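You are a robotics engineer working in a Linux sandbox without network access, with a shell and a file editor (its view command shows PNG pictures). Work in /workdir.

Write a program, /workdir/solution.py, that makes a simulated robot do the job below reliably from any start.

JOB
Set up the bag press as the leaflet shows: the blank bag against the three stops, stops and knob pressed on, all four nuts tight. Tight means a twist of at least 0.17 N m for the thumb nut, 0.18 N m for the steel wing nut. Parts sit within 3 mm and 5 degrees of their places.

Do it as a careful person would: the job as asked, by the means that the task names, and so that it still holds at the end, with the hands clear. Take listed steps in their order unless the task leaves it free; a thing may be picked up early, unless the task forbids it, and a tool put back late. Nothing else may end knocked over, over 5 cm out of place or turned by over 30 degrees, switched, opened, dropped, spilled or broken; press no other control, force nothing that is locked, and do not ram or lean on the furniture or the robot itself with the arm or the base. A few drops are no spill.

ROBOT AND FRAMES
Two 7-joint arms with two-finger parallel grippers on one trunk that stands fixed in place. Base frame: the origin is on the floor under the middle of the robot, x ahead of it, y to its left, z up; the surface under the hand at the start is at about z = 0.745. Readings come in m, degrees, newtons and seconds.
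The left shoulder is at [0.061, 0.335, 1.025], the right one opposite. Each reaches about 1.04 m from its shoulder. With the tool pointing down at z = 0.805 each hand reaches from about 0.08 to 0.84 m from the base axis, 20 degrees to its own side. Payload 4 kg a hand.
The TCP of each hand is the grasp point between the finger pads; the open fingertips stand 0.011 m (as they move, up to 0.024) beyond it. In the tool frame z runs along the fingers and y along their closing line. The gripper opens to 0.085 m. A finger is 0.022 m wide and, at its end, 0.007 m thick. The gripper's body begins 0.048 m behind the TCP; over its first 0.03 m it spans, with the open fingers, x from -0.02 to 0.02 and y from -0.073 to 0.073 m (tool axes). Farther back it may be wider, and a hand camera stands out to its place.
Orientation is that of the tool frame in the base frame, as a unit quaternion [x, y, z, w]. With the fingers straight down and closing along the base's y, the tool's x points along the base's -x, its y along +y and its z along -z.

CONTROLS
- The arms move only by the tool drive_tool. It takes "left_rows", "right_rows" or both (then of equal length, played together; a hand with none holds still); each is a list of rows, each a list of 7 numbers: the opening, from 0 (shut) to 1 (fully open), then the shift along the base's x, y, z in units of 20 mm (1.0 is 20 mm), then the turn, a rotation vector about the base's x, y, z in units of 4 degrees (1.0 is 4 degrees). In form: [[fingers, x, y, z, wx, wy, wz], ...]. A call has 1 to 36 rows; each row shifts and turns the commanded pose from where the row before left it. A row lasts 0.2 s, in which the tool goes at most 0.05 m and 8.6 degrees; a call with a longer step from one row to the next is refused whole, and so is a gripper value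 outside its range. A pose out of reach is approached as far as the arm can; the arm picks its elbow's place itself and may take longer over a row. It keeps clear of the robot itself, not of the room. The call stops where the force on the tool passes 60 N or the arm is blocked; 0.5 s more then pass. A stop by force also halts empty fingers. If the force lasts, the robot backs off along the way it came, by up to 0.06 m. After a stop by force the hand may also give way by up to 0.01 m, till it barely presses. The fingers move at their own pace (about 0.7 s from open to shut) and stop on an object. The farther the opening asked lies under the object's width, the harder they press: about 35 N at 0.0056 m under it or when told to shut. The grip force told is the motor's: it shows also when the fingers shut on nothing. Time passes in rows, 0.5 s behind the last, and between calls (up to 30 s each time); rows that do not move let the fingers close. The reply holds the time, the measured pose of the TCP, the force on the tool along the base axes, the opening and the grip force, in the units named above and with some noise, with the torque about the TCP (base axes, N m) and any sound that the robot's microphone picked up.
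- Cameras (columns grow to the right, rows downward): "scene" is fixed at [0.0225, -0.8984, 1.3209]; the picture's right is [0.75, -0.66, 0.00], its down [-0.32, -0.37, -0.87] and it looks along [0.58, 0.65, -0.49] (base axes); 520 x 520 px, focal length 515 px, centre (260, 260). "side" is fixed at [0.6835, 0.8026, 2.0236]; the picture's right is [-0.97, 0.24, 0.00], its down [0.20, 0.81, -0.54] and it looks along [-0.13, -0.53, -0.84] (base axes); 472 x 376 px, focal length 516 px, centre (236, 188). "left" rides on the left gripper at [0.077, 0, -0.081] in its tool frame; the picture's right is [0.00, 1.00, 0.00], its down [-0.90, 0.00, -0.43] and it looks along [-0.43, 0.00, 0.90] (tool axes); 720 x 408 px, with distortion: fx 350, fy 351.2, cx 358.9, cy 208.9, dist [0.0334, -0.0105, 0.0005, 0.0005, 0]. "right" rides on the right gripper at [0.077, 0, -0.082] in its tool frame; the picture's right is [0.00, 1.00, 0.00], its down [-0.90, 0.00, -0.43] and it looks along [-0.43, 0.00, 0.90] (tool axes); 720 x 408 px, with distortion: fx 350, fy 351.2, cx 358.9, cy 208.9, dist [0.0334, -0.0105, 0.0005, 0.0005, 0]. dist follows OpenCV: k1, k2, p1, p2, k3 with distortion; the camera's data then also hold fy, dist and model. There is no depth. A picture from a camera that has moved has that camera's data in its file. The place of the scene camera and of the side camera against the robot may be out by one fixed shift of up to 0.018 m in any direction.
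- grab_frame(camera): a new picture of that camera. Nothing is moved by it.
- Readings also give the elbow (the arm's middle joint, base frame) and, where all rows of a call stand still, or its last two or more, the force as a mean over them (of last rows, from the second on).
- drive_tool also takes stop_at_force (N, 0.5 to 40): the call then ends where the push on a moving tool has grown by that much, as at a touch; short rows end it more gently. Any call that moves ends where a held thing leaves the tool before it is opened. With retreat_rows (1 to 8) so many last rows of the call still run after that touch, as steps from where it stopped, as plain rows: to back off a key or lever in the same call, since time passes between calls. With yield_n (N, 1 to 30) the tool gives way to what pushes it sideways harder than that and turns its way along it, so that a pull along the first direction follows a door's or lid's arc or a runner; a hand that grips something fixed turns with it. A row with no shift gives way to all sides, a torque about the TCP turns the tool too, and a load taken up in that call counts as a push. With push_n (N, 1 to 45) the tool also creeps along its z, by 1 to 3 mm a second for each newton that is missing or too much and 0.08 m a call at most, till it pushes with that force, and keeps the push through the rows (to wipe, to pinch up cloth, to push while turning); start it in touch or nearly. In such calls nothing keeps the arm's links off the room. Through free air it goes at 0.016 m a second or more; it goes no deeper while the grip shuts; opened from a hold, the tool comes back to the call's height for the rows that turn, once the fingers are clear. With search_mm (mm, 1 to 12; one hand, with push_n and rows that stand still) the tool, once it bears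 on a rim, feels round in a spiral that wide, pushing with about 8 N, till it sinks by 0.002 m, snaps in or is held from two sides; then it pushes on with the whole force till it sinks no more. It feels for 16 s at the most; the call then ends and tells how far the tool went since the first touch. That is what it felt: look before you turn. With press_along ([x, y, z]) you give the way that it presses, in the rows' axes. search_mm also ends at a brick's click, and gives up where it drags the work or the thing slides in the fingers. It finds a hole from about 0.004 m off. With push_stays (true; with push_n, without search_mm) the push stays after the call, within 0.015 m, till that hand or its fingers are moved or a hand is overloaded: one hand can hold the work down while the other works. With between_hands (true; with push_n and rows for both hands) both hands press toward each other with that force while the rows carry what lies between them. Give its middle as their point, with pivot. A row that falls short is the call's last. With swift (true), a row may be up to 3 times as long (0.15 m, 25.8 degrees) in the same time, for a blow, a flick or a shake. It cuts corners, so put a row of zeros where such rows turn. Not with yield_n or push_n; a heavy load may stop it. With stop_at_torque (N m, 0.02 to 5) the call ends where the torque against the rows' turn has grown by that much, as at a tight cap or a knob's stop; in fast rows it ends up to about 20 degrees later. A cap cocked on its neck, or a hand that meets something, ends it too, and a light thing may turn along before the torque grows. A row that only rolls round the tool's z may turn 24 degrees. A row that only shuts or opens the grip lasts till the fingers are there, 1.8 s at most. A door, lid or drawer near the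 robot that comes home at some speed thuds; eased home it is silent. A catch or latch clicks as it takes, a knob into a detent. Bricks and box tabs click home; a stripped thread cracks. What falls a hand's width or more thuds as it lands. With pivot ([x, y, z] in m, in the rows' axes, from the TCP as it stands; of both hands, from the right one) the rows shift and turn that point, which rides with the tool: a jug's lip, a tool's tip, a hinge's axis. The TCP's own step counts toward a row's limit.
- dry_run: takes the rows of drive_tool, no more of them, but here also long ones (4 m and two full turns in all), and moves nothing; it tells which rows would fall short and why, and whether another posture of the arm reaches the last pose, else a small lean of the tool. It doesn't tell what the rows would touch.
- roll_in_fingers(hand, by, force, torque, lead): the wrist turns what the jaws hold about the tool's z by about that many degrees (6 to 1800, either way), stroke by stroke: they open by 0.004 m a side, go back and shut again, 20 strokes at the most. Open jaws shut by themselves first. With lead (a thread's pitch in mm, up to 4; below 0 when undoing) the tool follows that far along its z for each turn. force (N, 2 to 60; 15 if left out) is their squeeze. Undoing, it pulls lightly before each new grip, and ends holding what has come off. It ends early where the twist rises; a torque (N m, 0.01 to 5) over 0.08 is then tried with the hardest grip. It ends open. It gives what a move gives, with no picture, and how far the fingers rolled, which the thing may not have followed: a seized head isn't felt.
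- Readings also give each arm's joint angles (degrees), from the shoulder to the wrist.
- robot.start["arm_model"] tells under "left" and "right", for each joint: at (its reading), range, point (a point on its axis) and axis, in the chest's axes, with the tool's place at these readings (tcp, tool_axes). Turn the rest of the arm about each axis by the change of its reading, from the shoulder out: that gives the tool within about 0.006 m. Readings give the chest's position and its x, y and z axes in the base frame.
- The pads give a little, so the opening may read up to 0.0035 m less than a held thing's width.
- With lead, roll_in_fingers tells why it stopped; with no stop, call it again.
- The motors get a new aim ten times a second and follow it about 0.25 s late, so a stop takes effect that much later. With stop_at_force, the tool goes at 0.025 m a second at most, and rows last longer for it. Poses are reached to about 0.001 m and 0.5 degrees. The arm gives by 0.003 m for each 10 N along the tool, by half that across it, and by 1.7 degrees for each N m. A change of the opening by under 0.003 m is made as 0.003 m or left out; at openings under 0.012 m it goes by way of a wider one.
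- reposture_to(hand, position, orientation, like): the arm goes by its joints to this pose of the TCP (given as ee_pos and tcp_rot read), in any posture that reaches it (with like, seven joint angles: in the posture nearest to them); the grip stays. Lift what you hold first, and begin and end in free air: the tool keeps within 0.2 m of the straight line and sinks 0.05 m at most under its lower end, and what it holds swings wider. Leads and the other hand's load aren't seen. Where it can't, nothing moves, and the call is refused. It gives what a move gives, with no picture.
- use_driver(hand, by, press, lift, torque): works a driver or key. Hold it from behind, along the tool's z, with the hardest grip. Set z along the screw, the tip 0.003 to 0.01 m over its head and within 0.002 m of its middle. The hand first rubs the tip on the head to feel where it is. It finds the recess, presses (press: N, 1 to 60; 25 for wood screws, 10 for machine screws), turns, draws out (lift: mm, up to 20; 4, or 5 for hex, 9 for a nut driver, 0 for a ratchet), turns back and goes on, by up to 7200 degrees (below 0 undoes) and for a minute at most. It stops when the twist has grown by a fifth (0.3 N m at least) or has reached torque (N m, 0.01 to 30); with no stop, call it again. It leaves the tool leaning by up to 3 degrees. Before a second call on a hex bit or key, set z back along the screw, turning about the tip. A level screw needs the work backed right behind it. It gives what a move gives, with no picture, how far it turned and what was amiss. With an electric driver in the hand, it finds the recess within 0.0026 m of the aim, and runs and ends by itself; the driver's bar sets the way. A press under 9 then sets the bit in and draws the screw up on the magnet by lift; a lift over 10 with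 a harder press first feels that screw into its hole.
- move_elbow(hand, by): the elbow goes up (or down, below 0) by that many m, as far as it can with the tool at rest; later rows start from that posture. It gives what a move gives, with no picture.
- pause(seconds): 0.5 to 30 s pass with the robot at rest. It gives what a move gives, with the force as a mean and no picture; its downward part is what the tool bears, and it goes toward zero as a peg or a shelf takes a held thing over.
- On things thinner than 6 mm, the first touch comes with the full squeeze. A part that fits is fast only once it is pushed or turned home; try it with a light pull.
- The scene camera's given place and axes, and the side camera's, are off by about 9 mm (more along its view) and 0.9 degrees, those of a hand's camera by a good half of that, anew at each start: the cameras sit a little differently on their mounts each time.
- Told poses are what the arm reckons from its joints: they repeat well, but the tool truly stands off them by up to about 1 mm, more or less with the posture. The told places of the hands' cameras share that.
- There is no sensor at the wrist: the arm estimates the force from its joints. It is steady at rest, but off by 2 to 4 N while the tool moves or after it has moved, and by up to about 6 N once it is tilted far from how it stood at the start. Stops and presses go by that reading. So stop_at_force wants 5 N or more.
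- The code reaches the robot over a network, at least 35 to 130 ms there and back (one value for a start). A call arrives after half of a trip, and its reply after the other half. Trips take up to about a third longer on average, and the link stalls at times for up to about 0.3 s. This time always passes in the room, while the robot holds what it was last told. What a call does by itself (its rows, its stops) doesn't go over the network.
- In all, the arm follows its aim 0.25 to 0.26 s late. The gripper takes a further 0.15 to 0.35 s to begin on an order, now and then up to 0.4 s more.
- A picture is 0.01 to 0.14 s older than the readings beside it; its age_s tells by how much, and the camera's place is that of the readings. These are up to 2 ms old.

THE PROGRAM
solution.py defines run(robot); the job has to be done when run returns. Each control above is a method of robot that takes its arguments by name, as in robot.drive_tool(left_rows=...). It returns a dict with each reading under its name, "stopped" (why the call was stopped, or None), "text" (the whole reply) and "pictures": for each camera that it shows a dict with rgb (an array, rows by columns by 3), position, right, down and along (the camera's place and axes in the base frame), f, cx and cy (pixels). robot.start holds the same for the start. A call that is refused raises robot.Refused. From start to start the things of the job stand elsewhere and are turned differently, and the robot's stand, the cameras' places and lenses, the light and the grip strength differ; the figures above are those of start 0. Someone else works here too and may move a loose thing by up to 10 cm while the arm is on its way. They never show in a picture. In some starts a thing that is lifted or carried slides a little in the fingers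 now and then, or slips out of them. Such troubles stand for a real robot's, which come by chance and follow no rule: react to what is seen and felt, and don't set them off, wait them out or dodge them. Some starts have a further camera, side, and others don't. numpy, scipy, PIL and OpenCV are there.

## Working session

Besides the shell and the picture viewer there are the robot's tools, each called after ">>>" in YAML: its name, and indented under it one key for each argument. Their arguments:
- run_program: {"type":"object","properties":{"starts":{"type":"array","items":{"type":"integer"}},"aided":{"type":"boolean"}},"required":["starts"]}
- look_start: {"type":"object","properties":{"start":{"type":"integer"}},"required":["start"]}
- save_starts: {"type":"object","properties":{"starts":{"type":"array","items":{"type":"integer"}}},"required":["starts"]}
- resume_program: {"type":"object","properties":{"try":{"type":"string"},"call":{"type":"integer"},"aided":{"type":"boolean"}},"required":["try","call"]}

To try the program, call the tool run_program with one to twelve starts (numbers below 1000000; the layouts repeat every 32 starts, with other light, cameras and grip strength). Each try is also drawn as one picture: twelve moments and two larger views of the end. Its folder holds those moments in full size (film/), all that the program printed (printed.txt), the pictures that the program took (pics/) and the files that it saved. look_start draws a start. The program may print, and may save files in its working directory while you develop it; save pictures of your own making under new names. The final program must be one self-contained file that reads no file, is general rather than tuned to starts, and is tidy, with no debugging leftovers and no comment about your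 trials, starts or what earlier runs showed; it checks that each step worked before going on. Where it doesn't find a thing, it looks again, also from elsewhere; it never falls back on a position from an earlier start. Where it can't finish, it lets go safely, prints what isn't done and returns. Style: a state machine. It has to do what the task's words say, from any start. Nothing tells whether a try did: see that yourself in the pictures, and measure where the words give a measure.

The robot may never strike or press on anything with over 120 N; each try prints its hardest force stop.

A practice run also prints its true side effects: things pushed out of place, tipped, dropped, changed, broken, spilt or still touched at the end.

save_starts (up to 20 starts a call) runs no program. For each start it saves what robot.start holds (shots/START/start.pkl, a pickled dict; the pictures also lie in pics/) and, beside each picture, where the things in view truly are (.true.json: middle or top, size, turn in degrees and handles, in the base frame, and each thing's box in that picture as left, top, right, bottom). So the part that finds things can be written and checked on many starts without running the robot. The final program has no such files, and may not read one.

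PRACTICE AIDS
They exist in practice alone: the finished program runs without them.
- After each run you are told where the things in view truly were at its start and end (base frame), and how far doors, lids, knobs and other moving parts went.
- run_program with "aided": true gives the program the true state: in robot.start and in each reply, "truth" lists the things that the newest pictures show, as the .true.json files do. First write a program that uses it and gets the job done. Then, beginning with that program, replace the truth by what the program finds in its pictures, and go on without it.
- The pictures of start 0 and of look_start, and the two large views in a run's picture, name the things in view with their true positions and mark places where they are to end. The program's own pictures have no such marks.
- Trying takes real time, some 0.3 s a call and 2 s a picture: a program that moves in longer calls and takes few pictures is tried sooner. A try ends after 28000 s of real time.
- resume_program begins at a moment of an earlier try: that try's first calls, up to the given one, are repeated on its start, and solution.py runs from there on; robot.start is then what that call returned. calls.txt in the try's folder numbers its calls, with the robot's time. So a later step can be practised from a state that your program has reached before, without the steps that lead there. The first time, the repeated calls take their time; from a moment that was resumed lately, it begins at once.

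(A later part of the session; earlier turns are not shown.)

View /workdir/tmp/a.png

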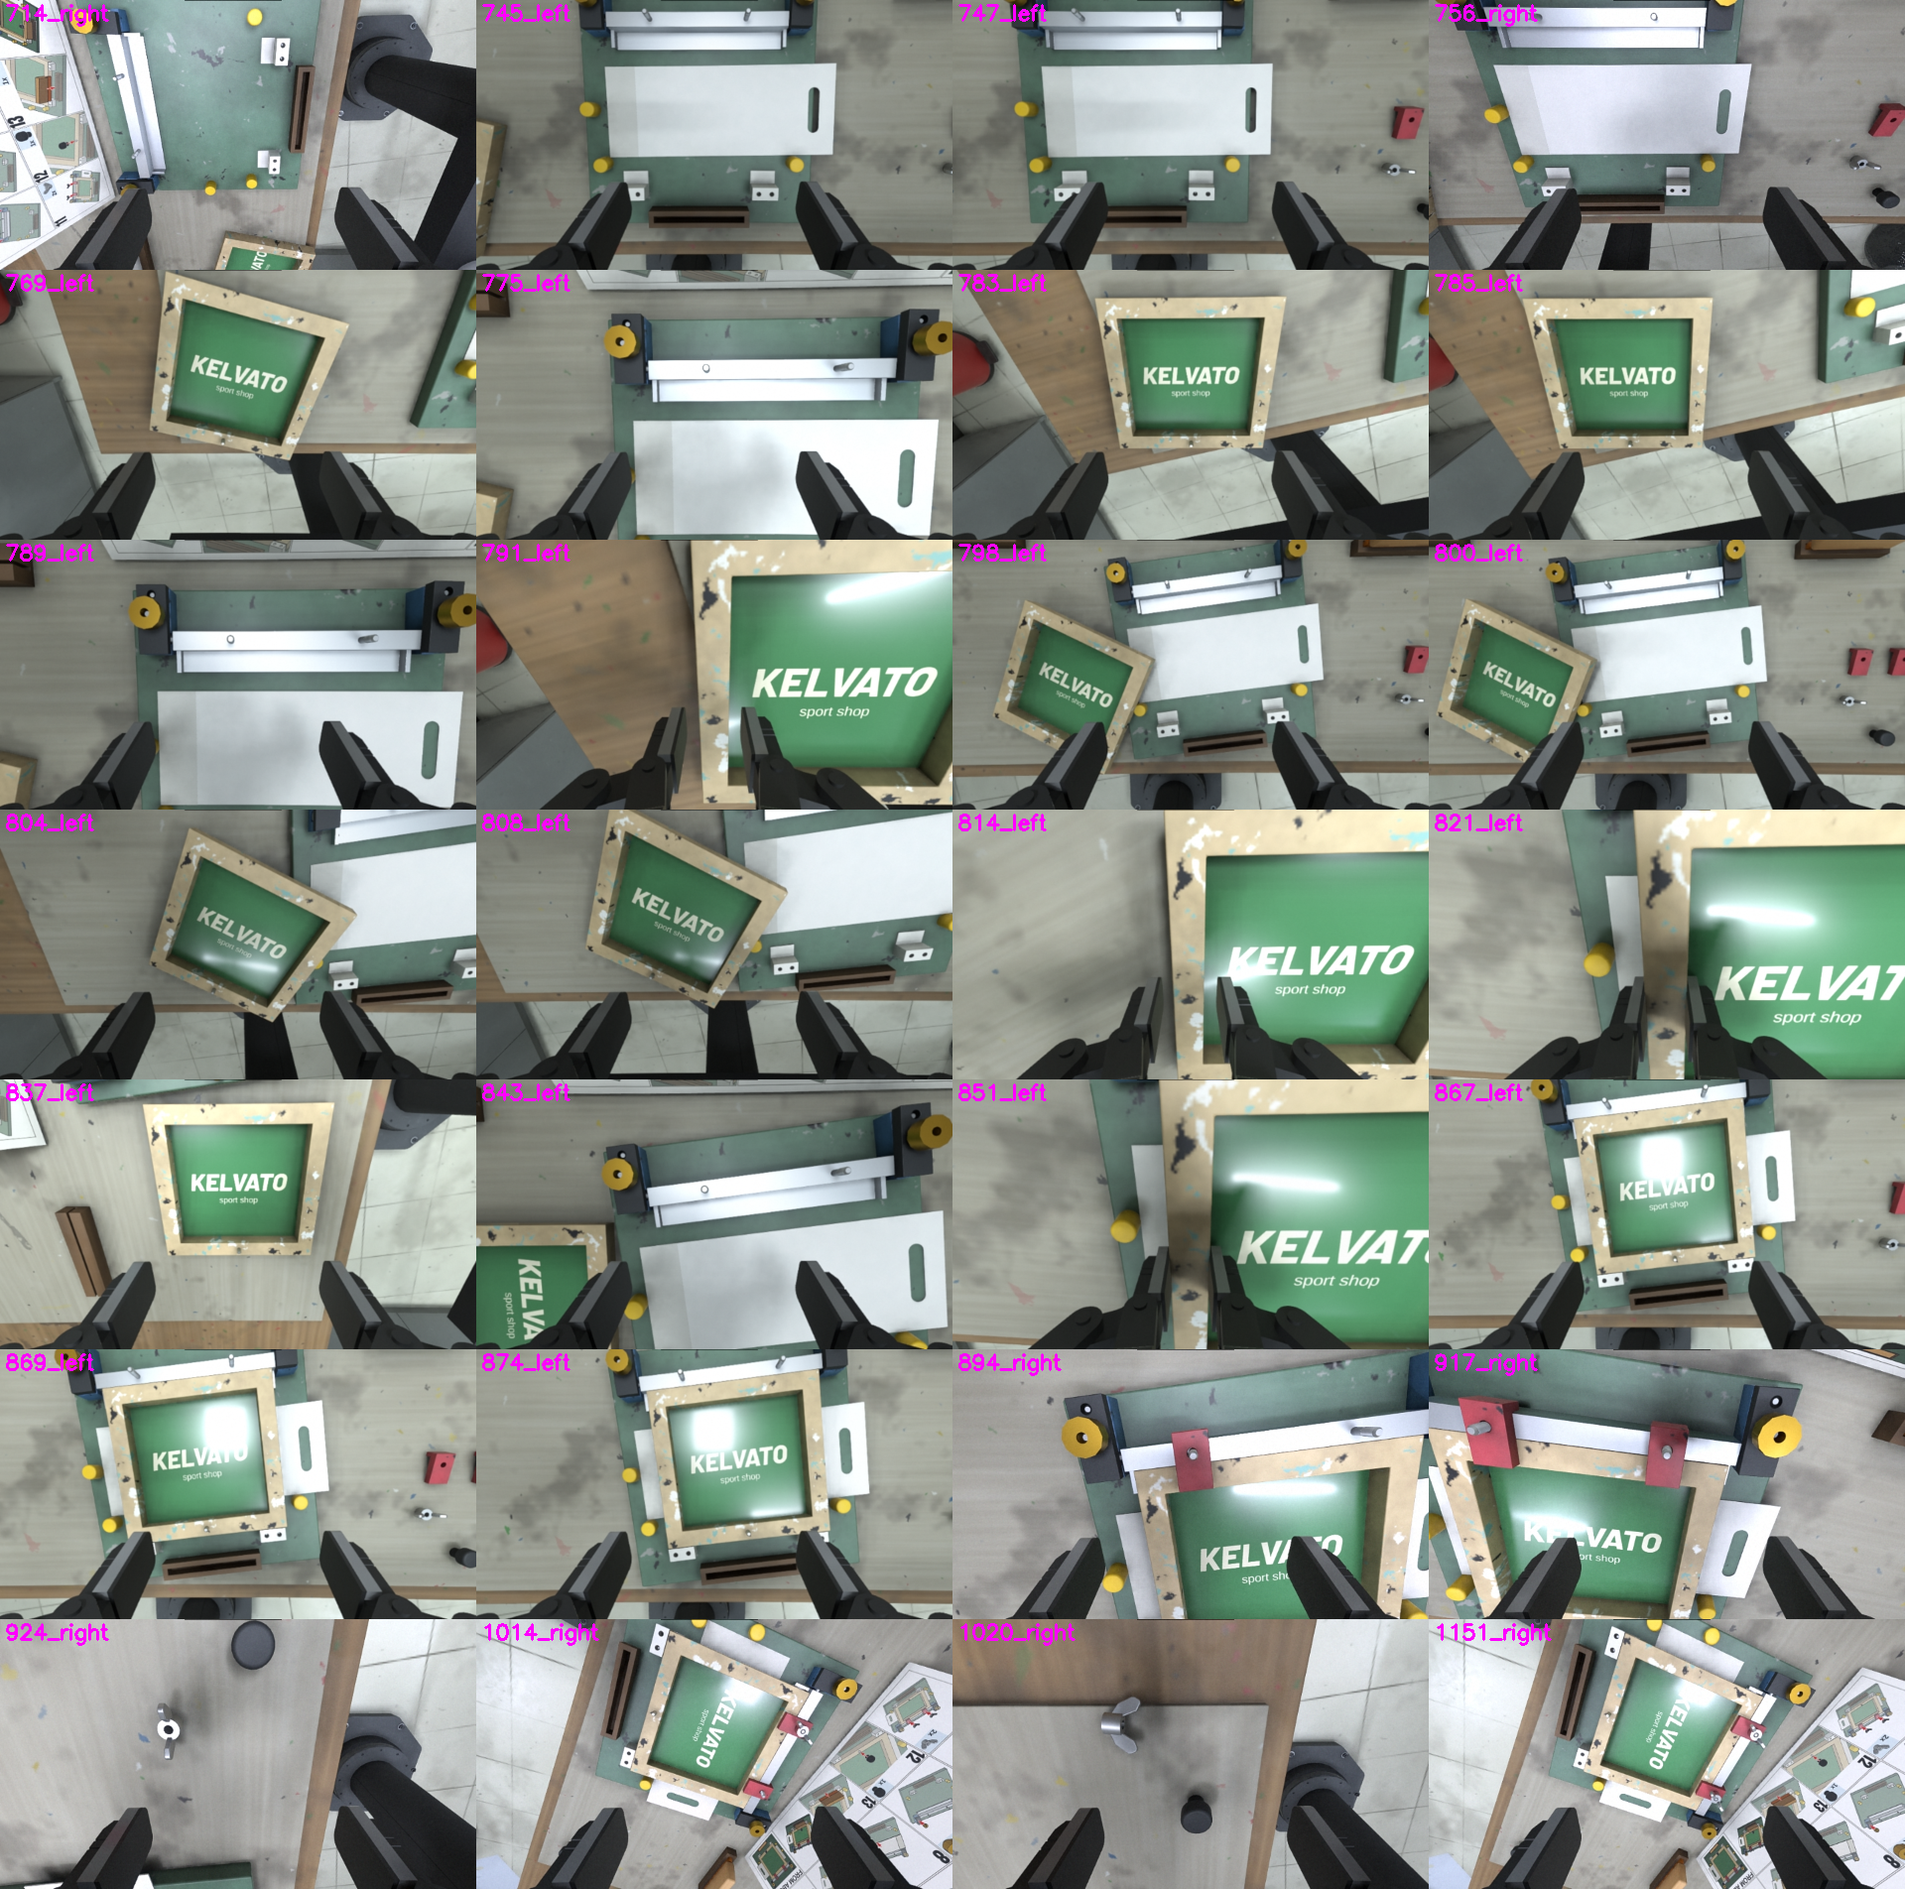

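```bash
cd /workdir && grep -n "def " src/h_job.py | head -80; sed -n 715,765p runs/067_start427/calls.txt
```

```text
38:    def __init__(self, kind, base, spot, entry, perch=0.0, yaw=0.0):
43:    def covers(self, points, margin):
49:    def pins(self):
55:def leaflet_steps():
71:    def __init__(self, robot):
77:    def run(self, state):
87:    def step(self):
91:    def goal(self):
95:    def snapped(self):
99:    def favouring(self, arm, by):
102:    def nearest_arm(self, place):
107:    def use(self, arm):
113:    def park(self):
116:    def go(self, pose, opening=None):
139:    def descend(self, above, below, force, pace):
143:    def check_hold(self):
151:    def look_at(self, place, span, yaw=None, *but, along=Z):
163:    def tour(self, arm, spots, span):
175:    def sight_base(self, views):
195:    def sight_in_place(self, views):
212:    def find_plate(self):
226:    def survey(self):
243:    def choose(self):
266:    def in_the_way(self, thing):
270:    def at_place(self, thing):
283:    def follow_hunch(self):
293:    def look_for(self, kind, tours, near=None):
301:    def search_nearby(self):
308:    def search(self):
317:    def next_transfer(self, arms):
329:    def inspect(self):
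350:    def plan(self):
361:    def sight_bar(self):
370:    def grasp(self):
401:    def sight_held(self, view):
417:    def carry(self):
439:    def set_down(self):
450:    def seat(self):
475:    def lead_in(self, tool, corner, stations):
491:    def release(self):
498:    def lay_bag(self):
524:    def fasten(self):
528:    def press(self):
549:    def begin_strokes(self, height, opening, carried):
561:    def straddle(self, strokes, yaw, rise, opening):
567:    def screw_thumb_nut(self):
591:    def screw_wing_nut(self):
596:        def entry():
627:    def align_bag(self):
648:    def bag_gaps(self):
653:    def bag_pushes(self):
660:    def nudge_bag(self):
683:    def check(self):
691:    def next_step(self):
699:    def recheck_bag(self):
706:    def track_plate(self):
715:    def recover(self):
736:    def give_up(self):
745:    def finish(self):
750:def run(robot):
715 1565.8 s drive_tool
716 1566.2 s grab_frame
717 1568.1 s drive_tool
718 1568.6 s grab_frame
719 1571.5 s drive_tool
720 1572.0 s grab_frame
721 1572.9 s drive_tool
722 1574.9 s drive_tool
723 1576.7 s drive_tool
724 1578.1 s drive_tool
725 1580.4 s drive_tool
726 1580.8 s grab_frame
727 1582.7 s drive_tool
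728 1583.1 s grab_frame
729 1590.2 s drive_tool
730 1590.6 s grab_frame
731 1592.1 s drive_tool
732 1592.5 s grab_frame
733 1595.5 s drive_tool
734 1595.9 s grab_frame
735 1596.8 s drive_tool
736 1598.9 s drive_tool
737 1600.9 s drive_tool
738 1602.4 s drive_tool
739 1605.5 s drive_tool
740 1607.9 s drive_tool
741 1608.3 s grab_frame
742 1609.4 s drive_tool
743 1609.8 s grab_frame
744 1613.5 s drive_tool
745 1613.9 s grab_frame
746 1615.0 s drive_tool
747 1615.5 s grab_frame
748 1622.0 s drive_tool
749 1622.5 s grab_frame
750 1623.7 s drive_tool
751 1624.2 s grab_frame
752 1631.2 s drive_tool
753 1631.7 s grab_frame
754 1632.8 s drive_tool
755 1633.3 s grab_frame
756 1636.2 s drive_tool
757 1636.7 s grab_frame
758 1638.4 s drive_tool
759 1640.2 s drive_tool
760 1642.1 s drive_tool
761 1643.5 s drive_tool
762 1646.7 s drive_tool
763 1647.2 s grab_frame
764 1648.4 s drive_tool
765 1649.2 s drive_tool
```

```bash
cd /workdir && sed -n 255,470p src/h_job.py
```

```text
            return self.search
        self.step.rounds += 1
        self.thing = min(world.loose(self.step.kind), key=lambda thing: (
            not self.at_place(thing), thing.rating > 0, not self.in_the_way(thing), thing.troubles, thing is not self.thing,
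            thing.pose.tilt + 50 * np.linalg.norm(thing.place - self.goal.p)))
        if self.obstacle in world.things:
            self.thing = self.obstacle
        elif not self.in_the_way(self.thing):
            self.thing = next(filter(self.in_the_way, world.loose(*SMALL_KINDS)), self.thing)
        return self.inspect if self.step.rounds <= MOST_ROUNDS else self.give_up

    def in_the_way(self, thing):
        """Whether the thing lies at, under or next to the step's place."""
        return self.step.covers((self.world.one(self.step.base).pose.inv @ thing.pose)(thing.shape.points), 8 * MM).any()

    def at_place(self, thing):
        """Whether the thing sits at the step's place, or perches over it."""
        if thing.kind is not self.step.kind:
            return False
        apart = thing.place - self.goal(thing.shape.centre)
        if thing.kind is BAG:
            return thing.pose.tilt < 20 and np.linalg.norm(apart) < 0.06
        pose = min((thing.pose @ same for same in thing.kind.same), key=lambda it: distance(it, self.goal))
        square = (np.linalg.norm(rotation_vector(pose.R @ self.goal.R.T)) < 5 and np.linalg.norm(apart[:2]) < 4.5 * MM
                  and np.ptp((pose(thing.shape.corners) - self.goal(thing.shape.corners))[:, 2]) < 5 * MM)
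        on_its_pin = thing.pose.tilt < 9 and np.linalg.norm(apart[:2]) < 8 * MM
        return -3 * MM < apart[2] < self.step.perch + 3 * MM and (on_its_pin if self.step.perch else square)

    def follow_hunch(self):
        """Takes a close look at the likeliest of the patches that were unclear from afar."""
        _, kinds, place = hunch = max(self.world.open_hunches(), key=lambda hunch: hunch[0])
        self.world.hunches = [other for other in self.world.hunches if other is not hunch]
        if viewpoint(self.world, self.nearest_arm(place), place, 0.17):
            self.use(self.nearest_arm(place))
            self.world.spot_at(self.look_at(place, 0.17), kinds, place, SURE - 0.04 * self.step.searches)
            log("hunch", place, self.world.things[-1].kind.name, self.world.things[-1].place, self.world.things[-1].rating)  #DEV
        return self.choose

    def look_for(self, kind, tours, near=None):
        views = [arm.view(picture) for arm, spots in tours.items() for picture in self.tour(arm, spots, 0.26)]
        self.world.hunches = []
        for all_ways in (False, True) if near is None else (True, False):
            self.world.spot_loose_things(views, [kind], all_ways, near)
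        log_world(self.world)  #DEV
        return self.choose

    def search_nearby(self):
        """Looks for a lost part round where it was last."""
        thing, self.lost = self.lost, None
        x, y, _ = self.world.plate.pose.inv(thing.place) / MM
        spots = [(x, y - 50, 0), (x, y + 50, 0), (x - 50, y, 90), (x + 50, y, -90)]
        return self.look_for(thing.kind, {self.nearest_arm(thing.place): spots}, thing.place)

    def search(self):
        """Looks for the missing part over the whole bench, from new sides each time."""
        if self.step.searches == len(SEARCH_YAWS):
            return self.give_up
        yaw = SEARCH_YAWS[self.step.searches]
        self.step.searches += 1
        tours = {arm: [(x * -arm.outward[1], y, yaw * arm.outward[1]) for x, y in SEARCH_SPOTS] for arm in self.arms}
        return self.look_for(self.step.kind, tours)

    def next_transfer(self, arms):
        world, thing, step, goal = self.world, self.thing, self.step, self.goal
        if step.kind is BAG:
            goal = goal @ Pose((BAG_MARGIN, BAG_MARGIN - 57.5 * MM, 59 * MM), turn(X, 90))
        if thing.kind is not step.kind or thing is self.obstacle:
            transfer = plan_moving_aside(world, arms, thing)
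        elif thing.kind is WING_NUT and abs(thing.pose.R[2, 1]) > 0.92:
            transfer = plan_righting(world, arms, thing)
        else:
            transfer = plan_transfer(world, arms, thing, goal, step.entry, 3 + step.stagings)
        return transfer or plan_rough_transfer(world, arms, thing)

    def inspect(self):
        """Takes a close look at the part, with the hand that is to pick it up."""
        thing, yaw = self.thing, None
        transfer = None if self.at_place(thing) else self.next_transfer(self.favouring(self.arm, 0.3))
        if transfer and thing.kind in SMALL_KINDS:
            yaw = yaw_and_lean((transfer.start @ transfer.take).R)[0]
        self.use(transfer.arm if transfer else self.nearest_arm(thing.place))
        views = self.look_at(thing.place, 0.15 + thing.shape.radius, yaw, thing, along=thing.telling_line)
        if thing.kind is self.step.kind and self.in_the_way(thing) and self.sight_in_place(views):
            return self.fasten
        place, line = thing.place, thing.telling_line
        there = self.world.spot_again(views, thing)
        log("inspect", thing.kind.name, there and ((thing.place - place) / MM, thing.pose.p, thing.pose.yaw, thing.pose.tilt, thing.rating))  #DEV
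        show("inspect", views[0], (thing.shape, thing.pose))  #DEV
        if not there:
            self.lost = thing
            raise Trouble("it is not where it was seen")
        if self.at_place(thing):
            return self.fasten
        return self.plan if np.linalg.norm(thing.place - place) < 0.03 and abs(thing.telling_line @ line) > 0.8 else self.choose

    def plan(self):
        """Plans the part's next transfer; if no hand gets at it, its nearest neighbour is to be moved first."""
        thing = self.thing
        self.transfer = self.next_transfer(self.favouring(self.arm, 2))
        if not self.transfer:
            self.obstacle = self.world.nearest_obstacle(thing)
            raise Trouble(f"no hand can take the {thing.kind.name}")
        log_transfer(self.transfer)  #DEV
        self.use(self.transfer.arm)
        return self.sight_bar if thing.kind is SCREEN and self.transfer.final else self.grasp

    def sight_bar(self):
        """The screen will hide the bar from the hand that carries it, so that hand looks at the bar first."""
        transfer, bar = self.transfer, self.world.one(BAR)
        views = self.look_at(bar.place, 0.2, yaw_and_lean((transfer.goal @ transfer.hold).R)[0])
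        transfer.goal = self.sight_base(views) @ transfer.goal
        return self.grasp

    # ------------------------------------------------------------ states: moving a part

    def grasp(self):
        """Makes sure from just above, if the part shows from there, that it has not been moved; takes it and lifts it."""
        arm, thing, transfer = self.arm, self.thing, self.transfer
        tool = transfer.start @ transfer.take
        back = way_out(tool)
        self.go(tool.shifted(0.035 * back), transfer.first_opening)
        views = self.world.dress([arm.look()], thing)
        seen = fit(views, thing.shape, transfer.start, (2, 2, 0.02, 0.02, 0.02, 1), (6, 4, 3, 2))
        log("pregrasp", (seen(thing.shape.centre) - thing.place) / MM, rotation_vector(seen.R @ transfer.start.R.T), edge_support(views, thing.shape, seen), edge_score(views, thing.shape, seen))  #DEV
        show("pregrasp", views[0], (thing.shape, seen))  #DEV
        if thing.kind is not BAG and edge_support(views, thing.shape, seen)[1] > 20:
            if edge_score(views, thing.shape, seen) < 0.35:
                raise Trouble("it has been moved")
            tool = seen @ transfer.take
        if not (arm.move(tool.shifted(0.03 * back)) and arm.move(tool, pace=0.005, stop_at_force=12)):
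            thing.blocked_grasps.append(tool)
            raise Trouble("the fingers met something on their way down")
        arm.set_opening(0 if transfer.rough else max(0, transfer.width - 8 * MM))
        log("gripped", arm.opening, transfer.width, (arm.pose.inv @ tool).p / MM)  #DEV
        if transfer.rough:
            transfer.width = max(arm.opening, 8 * MM)
        if not transfer.width - 4.5 * MM < arm.opening < max(transfer.width + 2.5 * MM, transfer.first_opening - 7.5 * MM):
            raise Trouble("the fingers did not shut on it")
        thing.in_hand = Pose((arm.pose.inv @ tool).p * (1, 0, 1)) @ transfer.hold.inv
        self.holding = True
        for any_arm in self.arms:
            any_arm.news = ""
        arm.move(arm.aim.raised(0.045), pace=0.012)
        self.check_hold()
        return self.carry

    def sight_held(self, view):
        """Finds how the part sits in the fingers: as it was taken, unless the picture clearly shows that it slid."""
        thing = self.thing
        expected, axes = view.hand @ thing.in_hand, view.hand.R
        pose = fit([view], thing.shape, expected, (1, 0.05, 0.02, 0.02, 0.1, 0.02), (5, 3, 2, 2), axes)
        starts = [expected.turned(turn(axes[:, 1], angle), view.hand.p).shifted(-drop * Z) for angle in (-8, 0, 8) for drop in (0, 4 * MM)]
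        slid = max((fit([view], thing.shape, start, (5, 0.05, 5, 0.05, 10, 0.05), (10, 6, 4, 3, 2, 2), axes) for start in starts),
                   key=lambda it: edge_score([view], thing.shape, it))
        scores = [edge_score([view], thing.shape, it) for it in (pose, slid)]
        log("held", *[(axes.T @ (it(thing.shape.centre) - expected(thing.shape.centre)) / MM, axes.T @ rotation_vector(it.R @ expected.R.T)) for it in (pose, slid)], scores)  #DEV
        clearly = scores[1] > scores[0] + 0.1 + 0.2 * ramp(distance(slid, pose), 4 * MM, 1.5 * MM)
        thing.in_hand = view.hand.inv @ (slid if clearly else pose)
        show("held", view, (thing.shape, view.hand @ thing.in_hand))  #DEV
        if max(scores) < 0.25 or clearly and np.linalg.norm(rotation_vector(slid.R @ expected.R.T)) > 9:
            raise Trouble("it has twisted in the fingers")

    def carry(self):
        """Brings the part near its target, and looks at both."""
        arm, thing, transfer, step = self.arm, self.thing, self.transfer, self.step
        self.target = transfer.goal
        above = (self.target @ thing.in_hand.inv).raised(0.018 + step.entry * transfer.final)
        blind = thing.kind in (BAG, SCREEN) or not transfer.final
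        base = self.world.one(step.base)
        self.go(above if blind else hover_pose(self.world, arm, thing, above, base.pose((step.pins or base.shape).points)))
        self.check_hold()
        if thing.kind is BAG:
            return self.lay_bag
        view = arm.look()
        if not transfer.rough:
            self.sight_held(view)
        if not transfer.final:
            step.stagings += 1
            return self.set_down
        thing.pose = view.hand @ thing.in_hand
        if not blind:
            self.target = self.sight_base([view]) @ self.target
        return self.seat

    def set_down(self):
        """Lowers the part onto the mat, for a new grip or for the other hand."""
        tool = self.target @ self.thing.in_hand.inv
        self.go(tool.raised(0.015))
        self.check_hold()
        self.arm.move(tool.raised(-0.5 * MM), pace=0.004, stop_at_force=10)
        log("set down", (self.arm.pose.p - tool.p) / MM, self.arm.reply["stopped"])  #DEV
        self.release()
        self.obstacle = None
        return self.choose

    def seat(self):
        """Lowers the part onto its pins or into its place; where it bears on a rim, it feels for the way in."""
        arm, step, tool = self.arm, self.step, self.target @ self.thing.in_hand.inv
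        above = tool.raised(step.entry + 0.01)
        self.go(above)
        self.check_hold()
        arm.move(above)
        if step.kind in LEAD_INS:
            tool = self.lead_in(tool, *LEAD_INS[step.kind])
        for attempt in range(5):
            height = arm.pose.p[2] - tool.p[2]
            if attempt == 0 or height > step.entry + 3 * MM:
                arm.move(tool.raised(-0.006), pace=0.0025, stop_at_force=7)
            else:
                arm.feel_down(12)
            log("seat", (arm.pose.p - tool.p) / MM, rotation_vector(arm.pose.R @ tool.R.T), arm.force, (arm.reply["stopped"] or "")[:50])  #DEV
            self.check_hold()
            on_its_pins = attempt > 1 and step.entry - 6 * MM > height
            if arm.pose.p[2] - tool.p[2] < step.perch + (6.5 if on_its_pins else 1.5) * MM:
                self.release()
                return self.fasten
```

```bash
cd /workdir && cmp solution.py runs/067_start427/solution.py && cmp solution.py runs/066_start403/solution.py && echo same; grep -n -E "^import|^from" solution.py; grep -h -c "slipped" runs/06[67]_start*/printed.txt | tr '\n' ' '; echo; cat runs/06[67]_start*/printed.txt | sort | uniq -c | sort -rn
cat > tmp/ends2.py <<'EOF'
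import sys,glob,cv2,numpy as np,os,json
ims=[]
for d in sorted(glob.glob('runs/06[67]_start*')):
    fs=sorted((f for f in glob.glob(d+'/pics/*.png') if 'left' in f or 'right' in f),key=lambda f:int(os.path.basename(f).split('_')[0]))
    # the latest picture that shows the most of the red jaws and orange thumb nuts
    best=None
    for f in fs[-14:]:
        im=cv2.imread(f); b,g,r=[im[...,i].astype(int) for i in range(3)]
        red=(r>1.7*g)&(r>1.5*b)&(r>90)&(b>0.8*g)
        ys,xs=np.nonzero(red)
        if len(ys)<300: continue
        s=len(ys)*(np.percentile(ys,2)>25)*(np.percentile(ys,98)<385)
        if best is None or s>best[0]: best=(s,f,im)
    im=cv2.resize(best[2],(480,272)); cv2.putText(im,d[-3:]+' '+os.path.basename(best[1])[:-4],(5,20),0,0.6,(255,0,255),2); ims.append(im)
while len(ims)%4: ims.append(ims[0]*0)
cv2.imwrite('tmp/a.png',np.vstack([np.hstack(ims[i:i+4]) for i in range(0,len(ims),4)]))
EOF
./py tmp/ends2.py
```

```text
same
7:import contextlib
8:import copy
9:import dataclasses
10:import functools
11:import itertools
12:import time
14:import cv2
15:import numpy as np
16:from scipy import fft, sparse
17:from scipy.sparse.csgraph import connected_components, dijkstra
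18:from scipy.sparse.linalg import spsolve
19:from scipy.spatial import ConvexHull
20:from scipy.spatial.distance import cdist
21:from scipy.spatial.transform import Rotation
0 1 0 0 0 0 1 0 0 3 0 3 2 0 
     14 The bag press is set up.
      6 stop: it slipped out of the fingers
      4 keeper: the fingers met something on their way down
      2 squeegee: the arm found no way
      2 screen: it slipped out of the fingers
      1 stop: it is not where it was seen
      1 stop: it has been moved
      1 squeegee: it meets something on its way in
      1 screen: it meets something on its way in
      1 screen: it does not sit at its place
      1 rest: it has been moved
      1 keeper: it has twisted in the fingers
      1 jaw: it slipped out of the fingers
      1 hinge block: no hand can take the hinge block
      1 hinge block: it slipped out of the fingers
      1 hinge bar: it does not sit at its place
```

View /workdir/tmp/a.png

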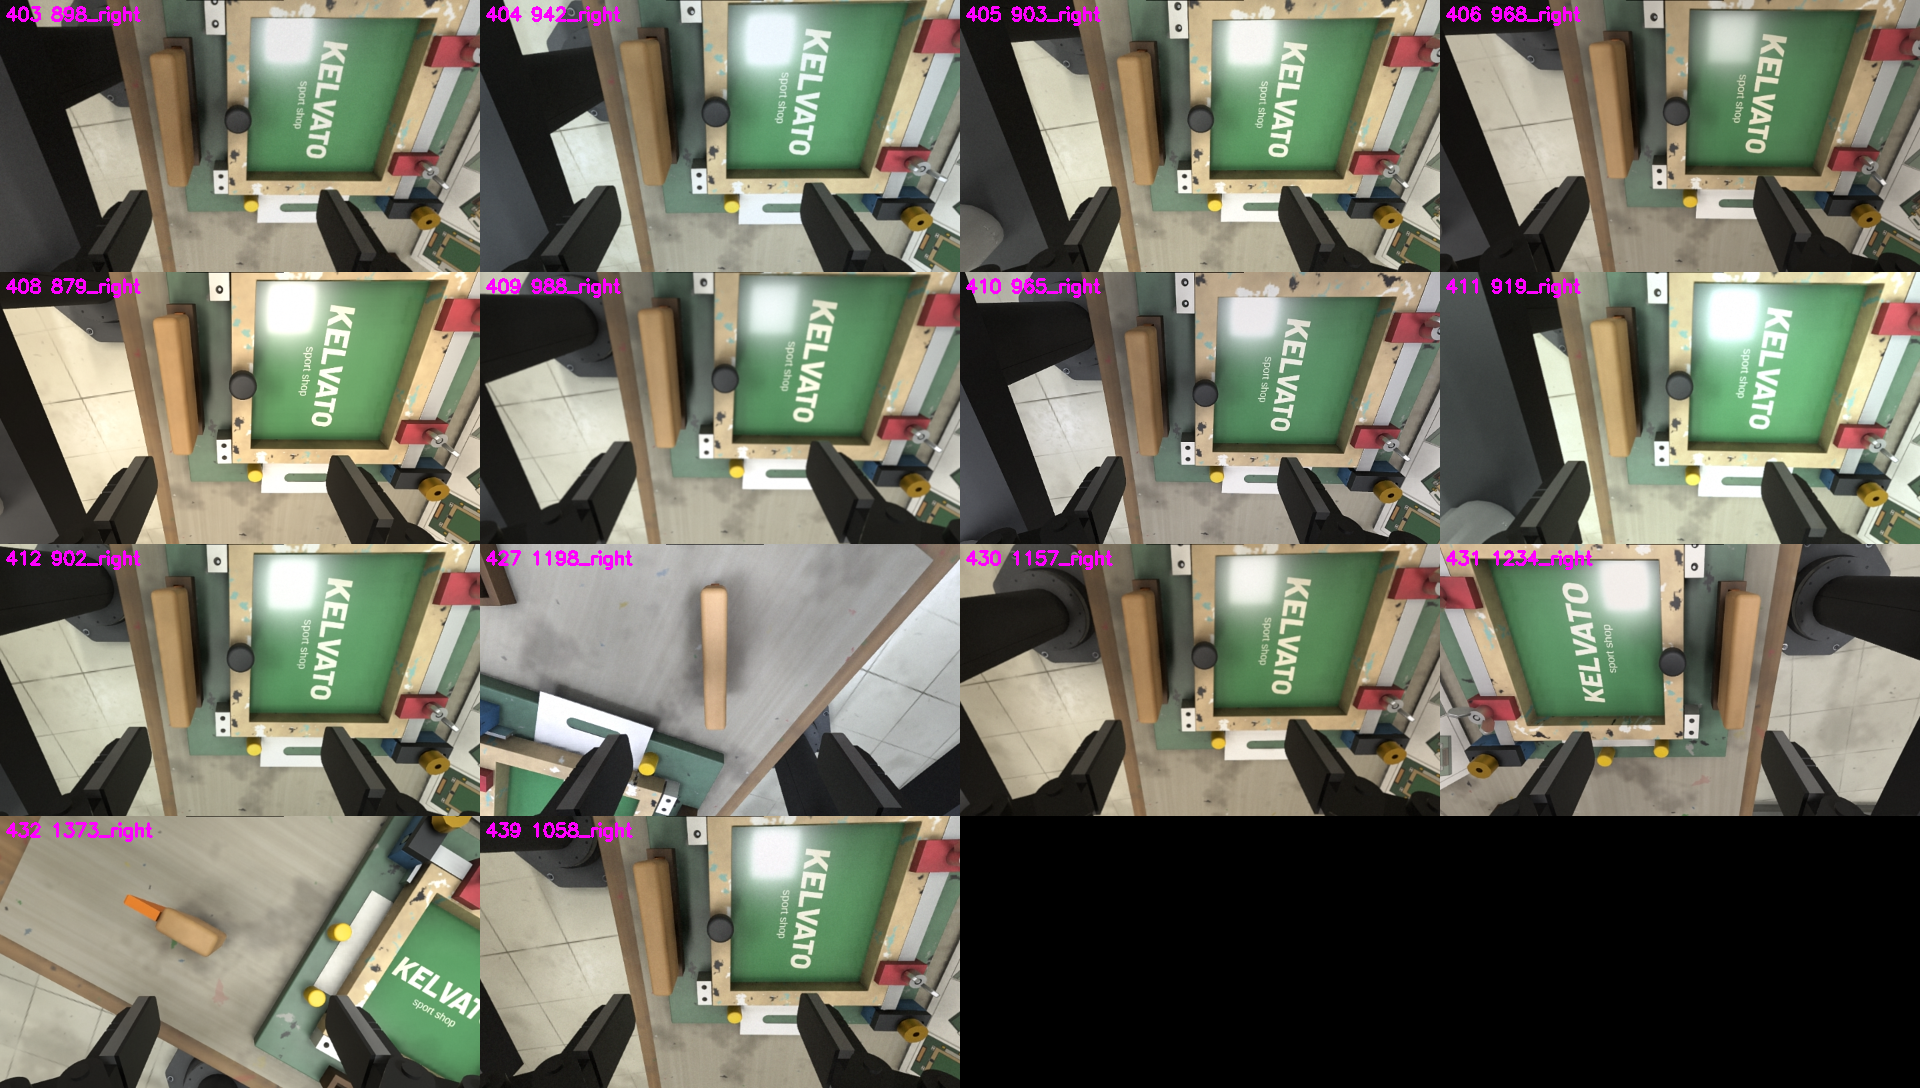

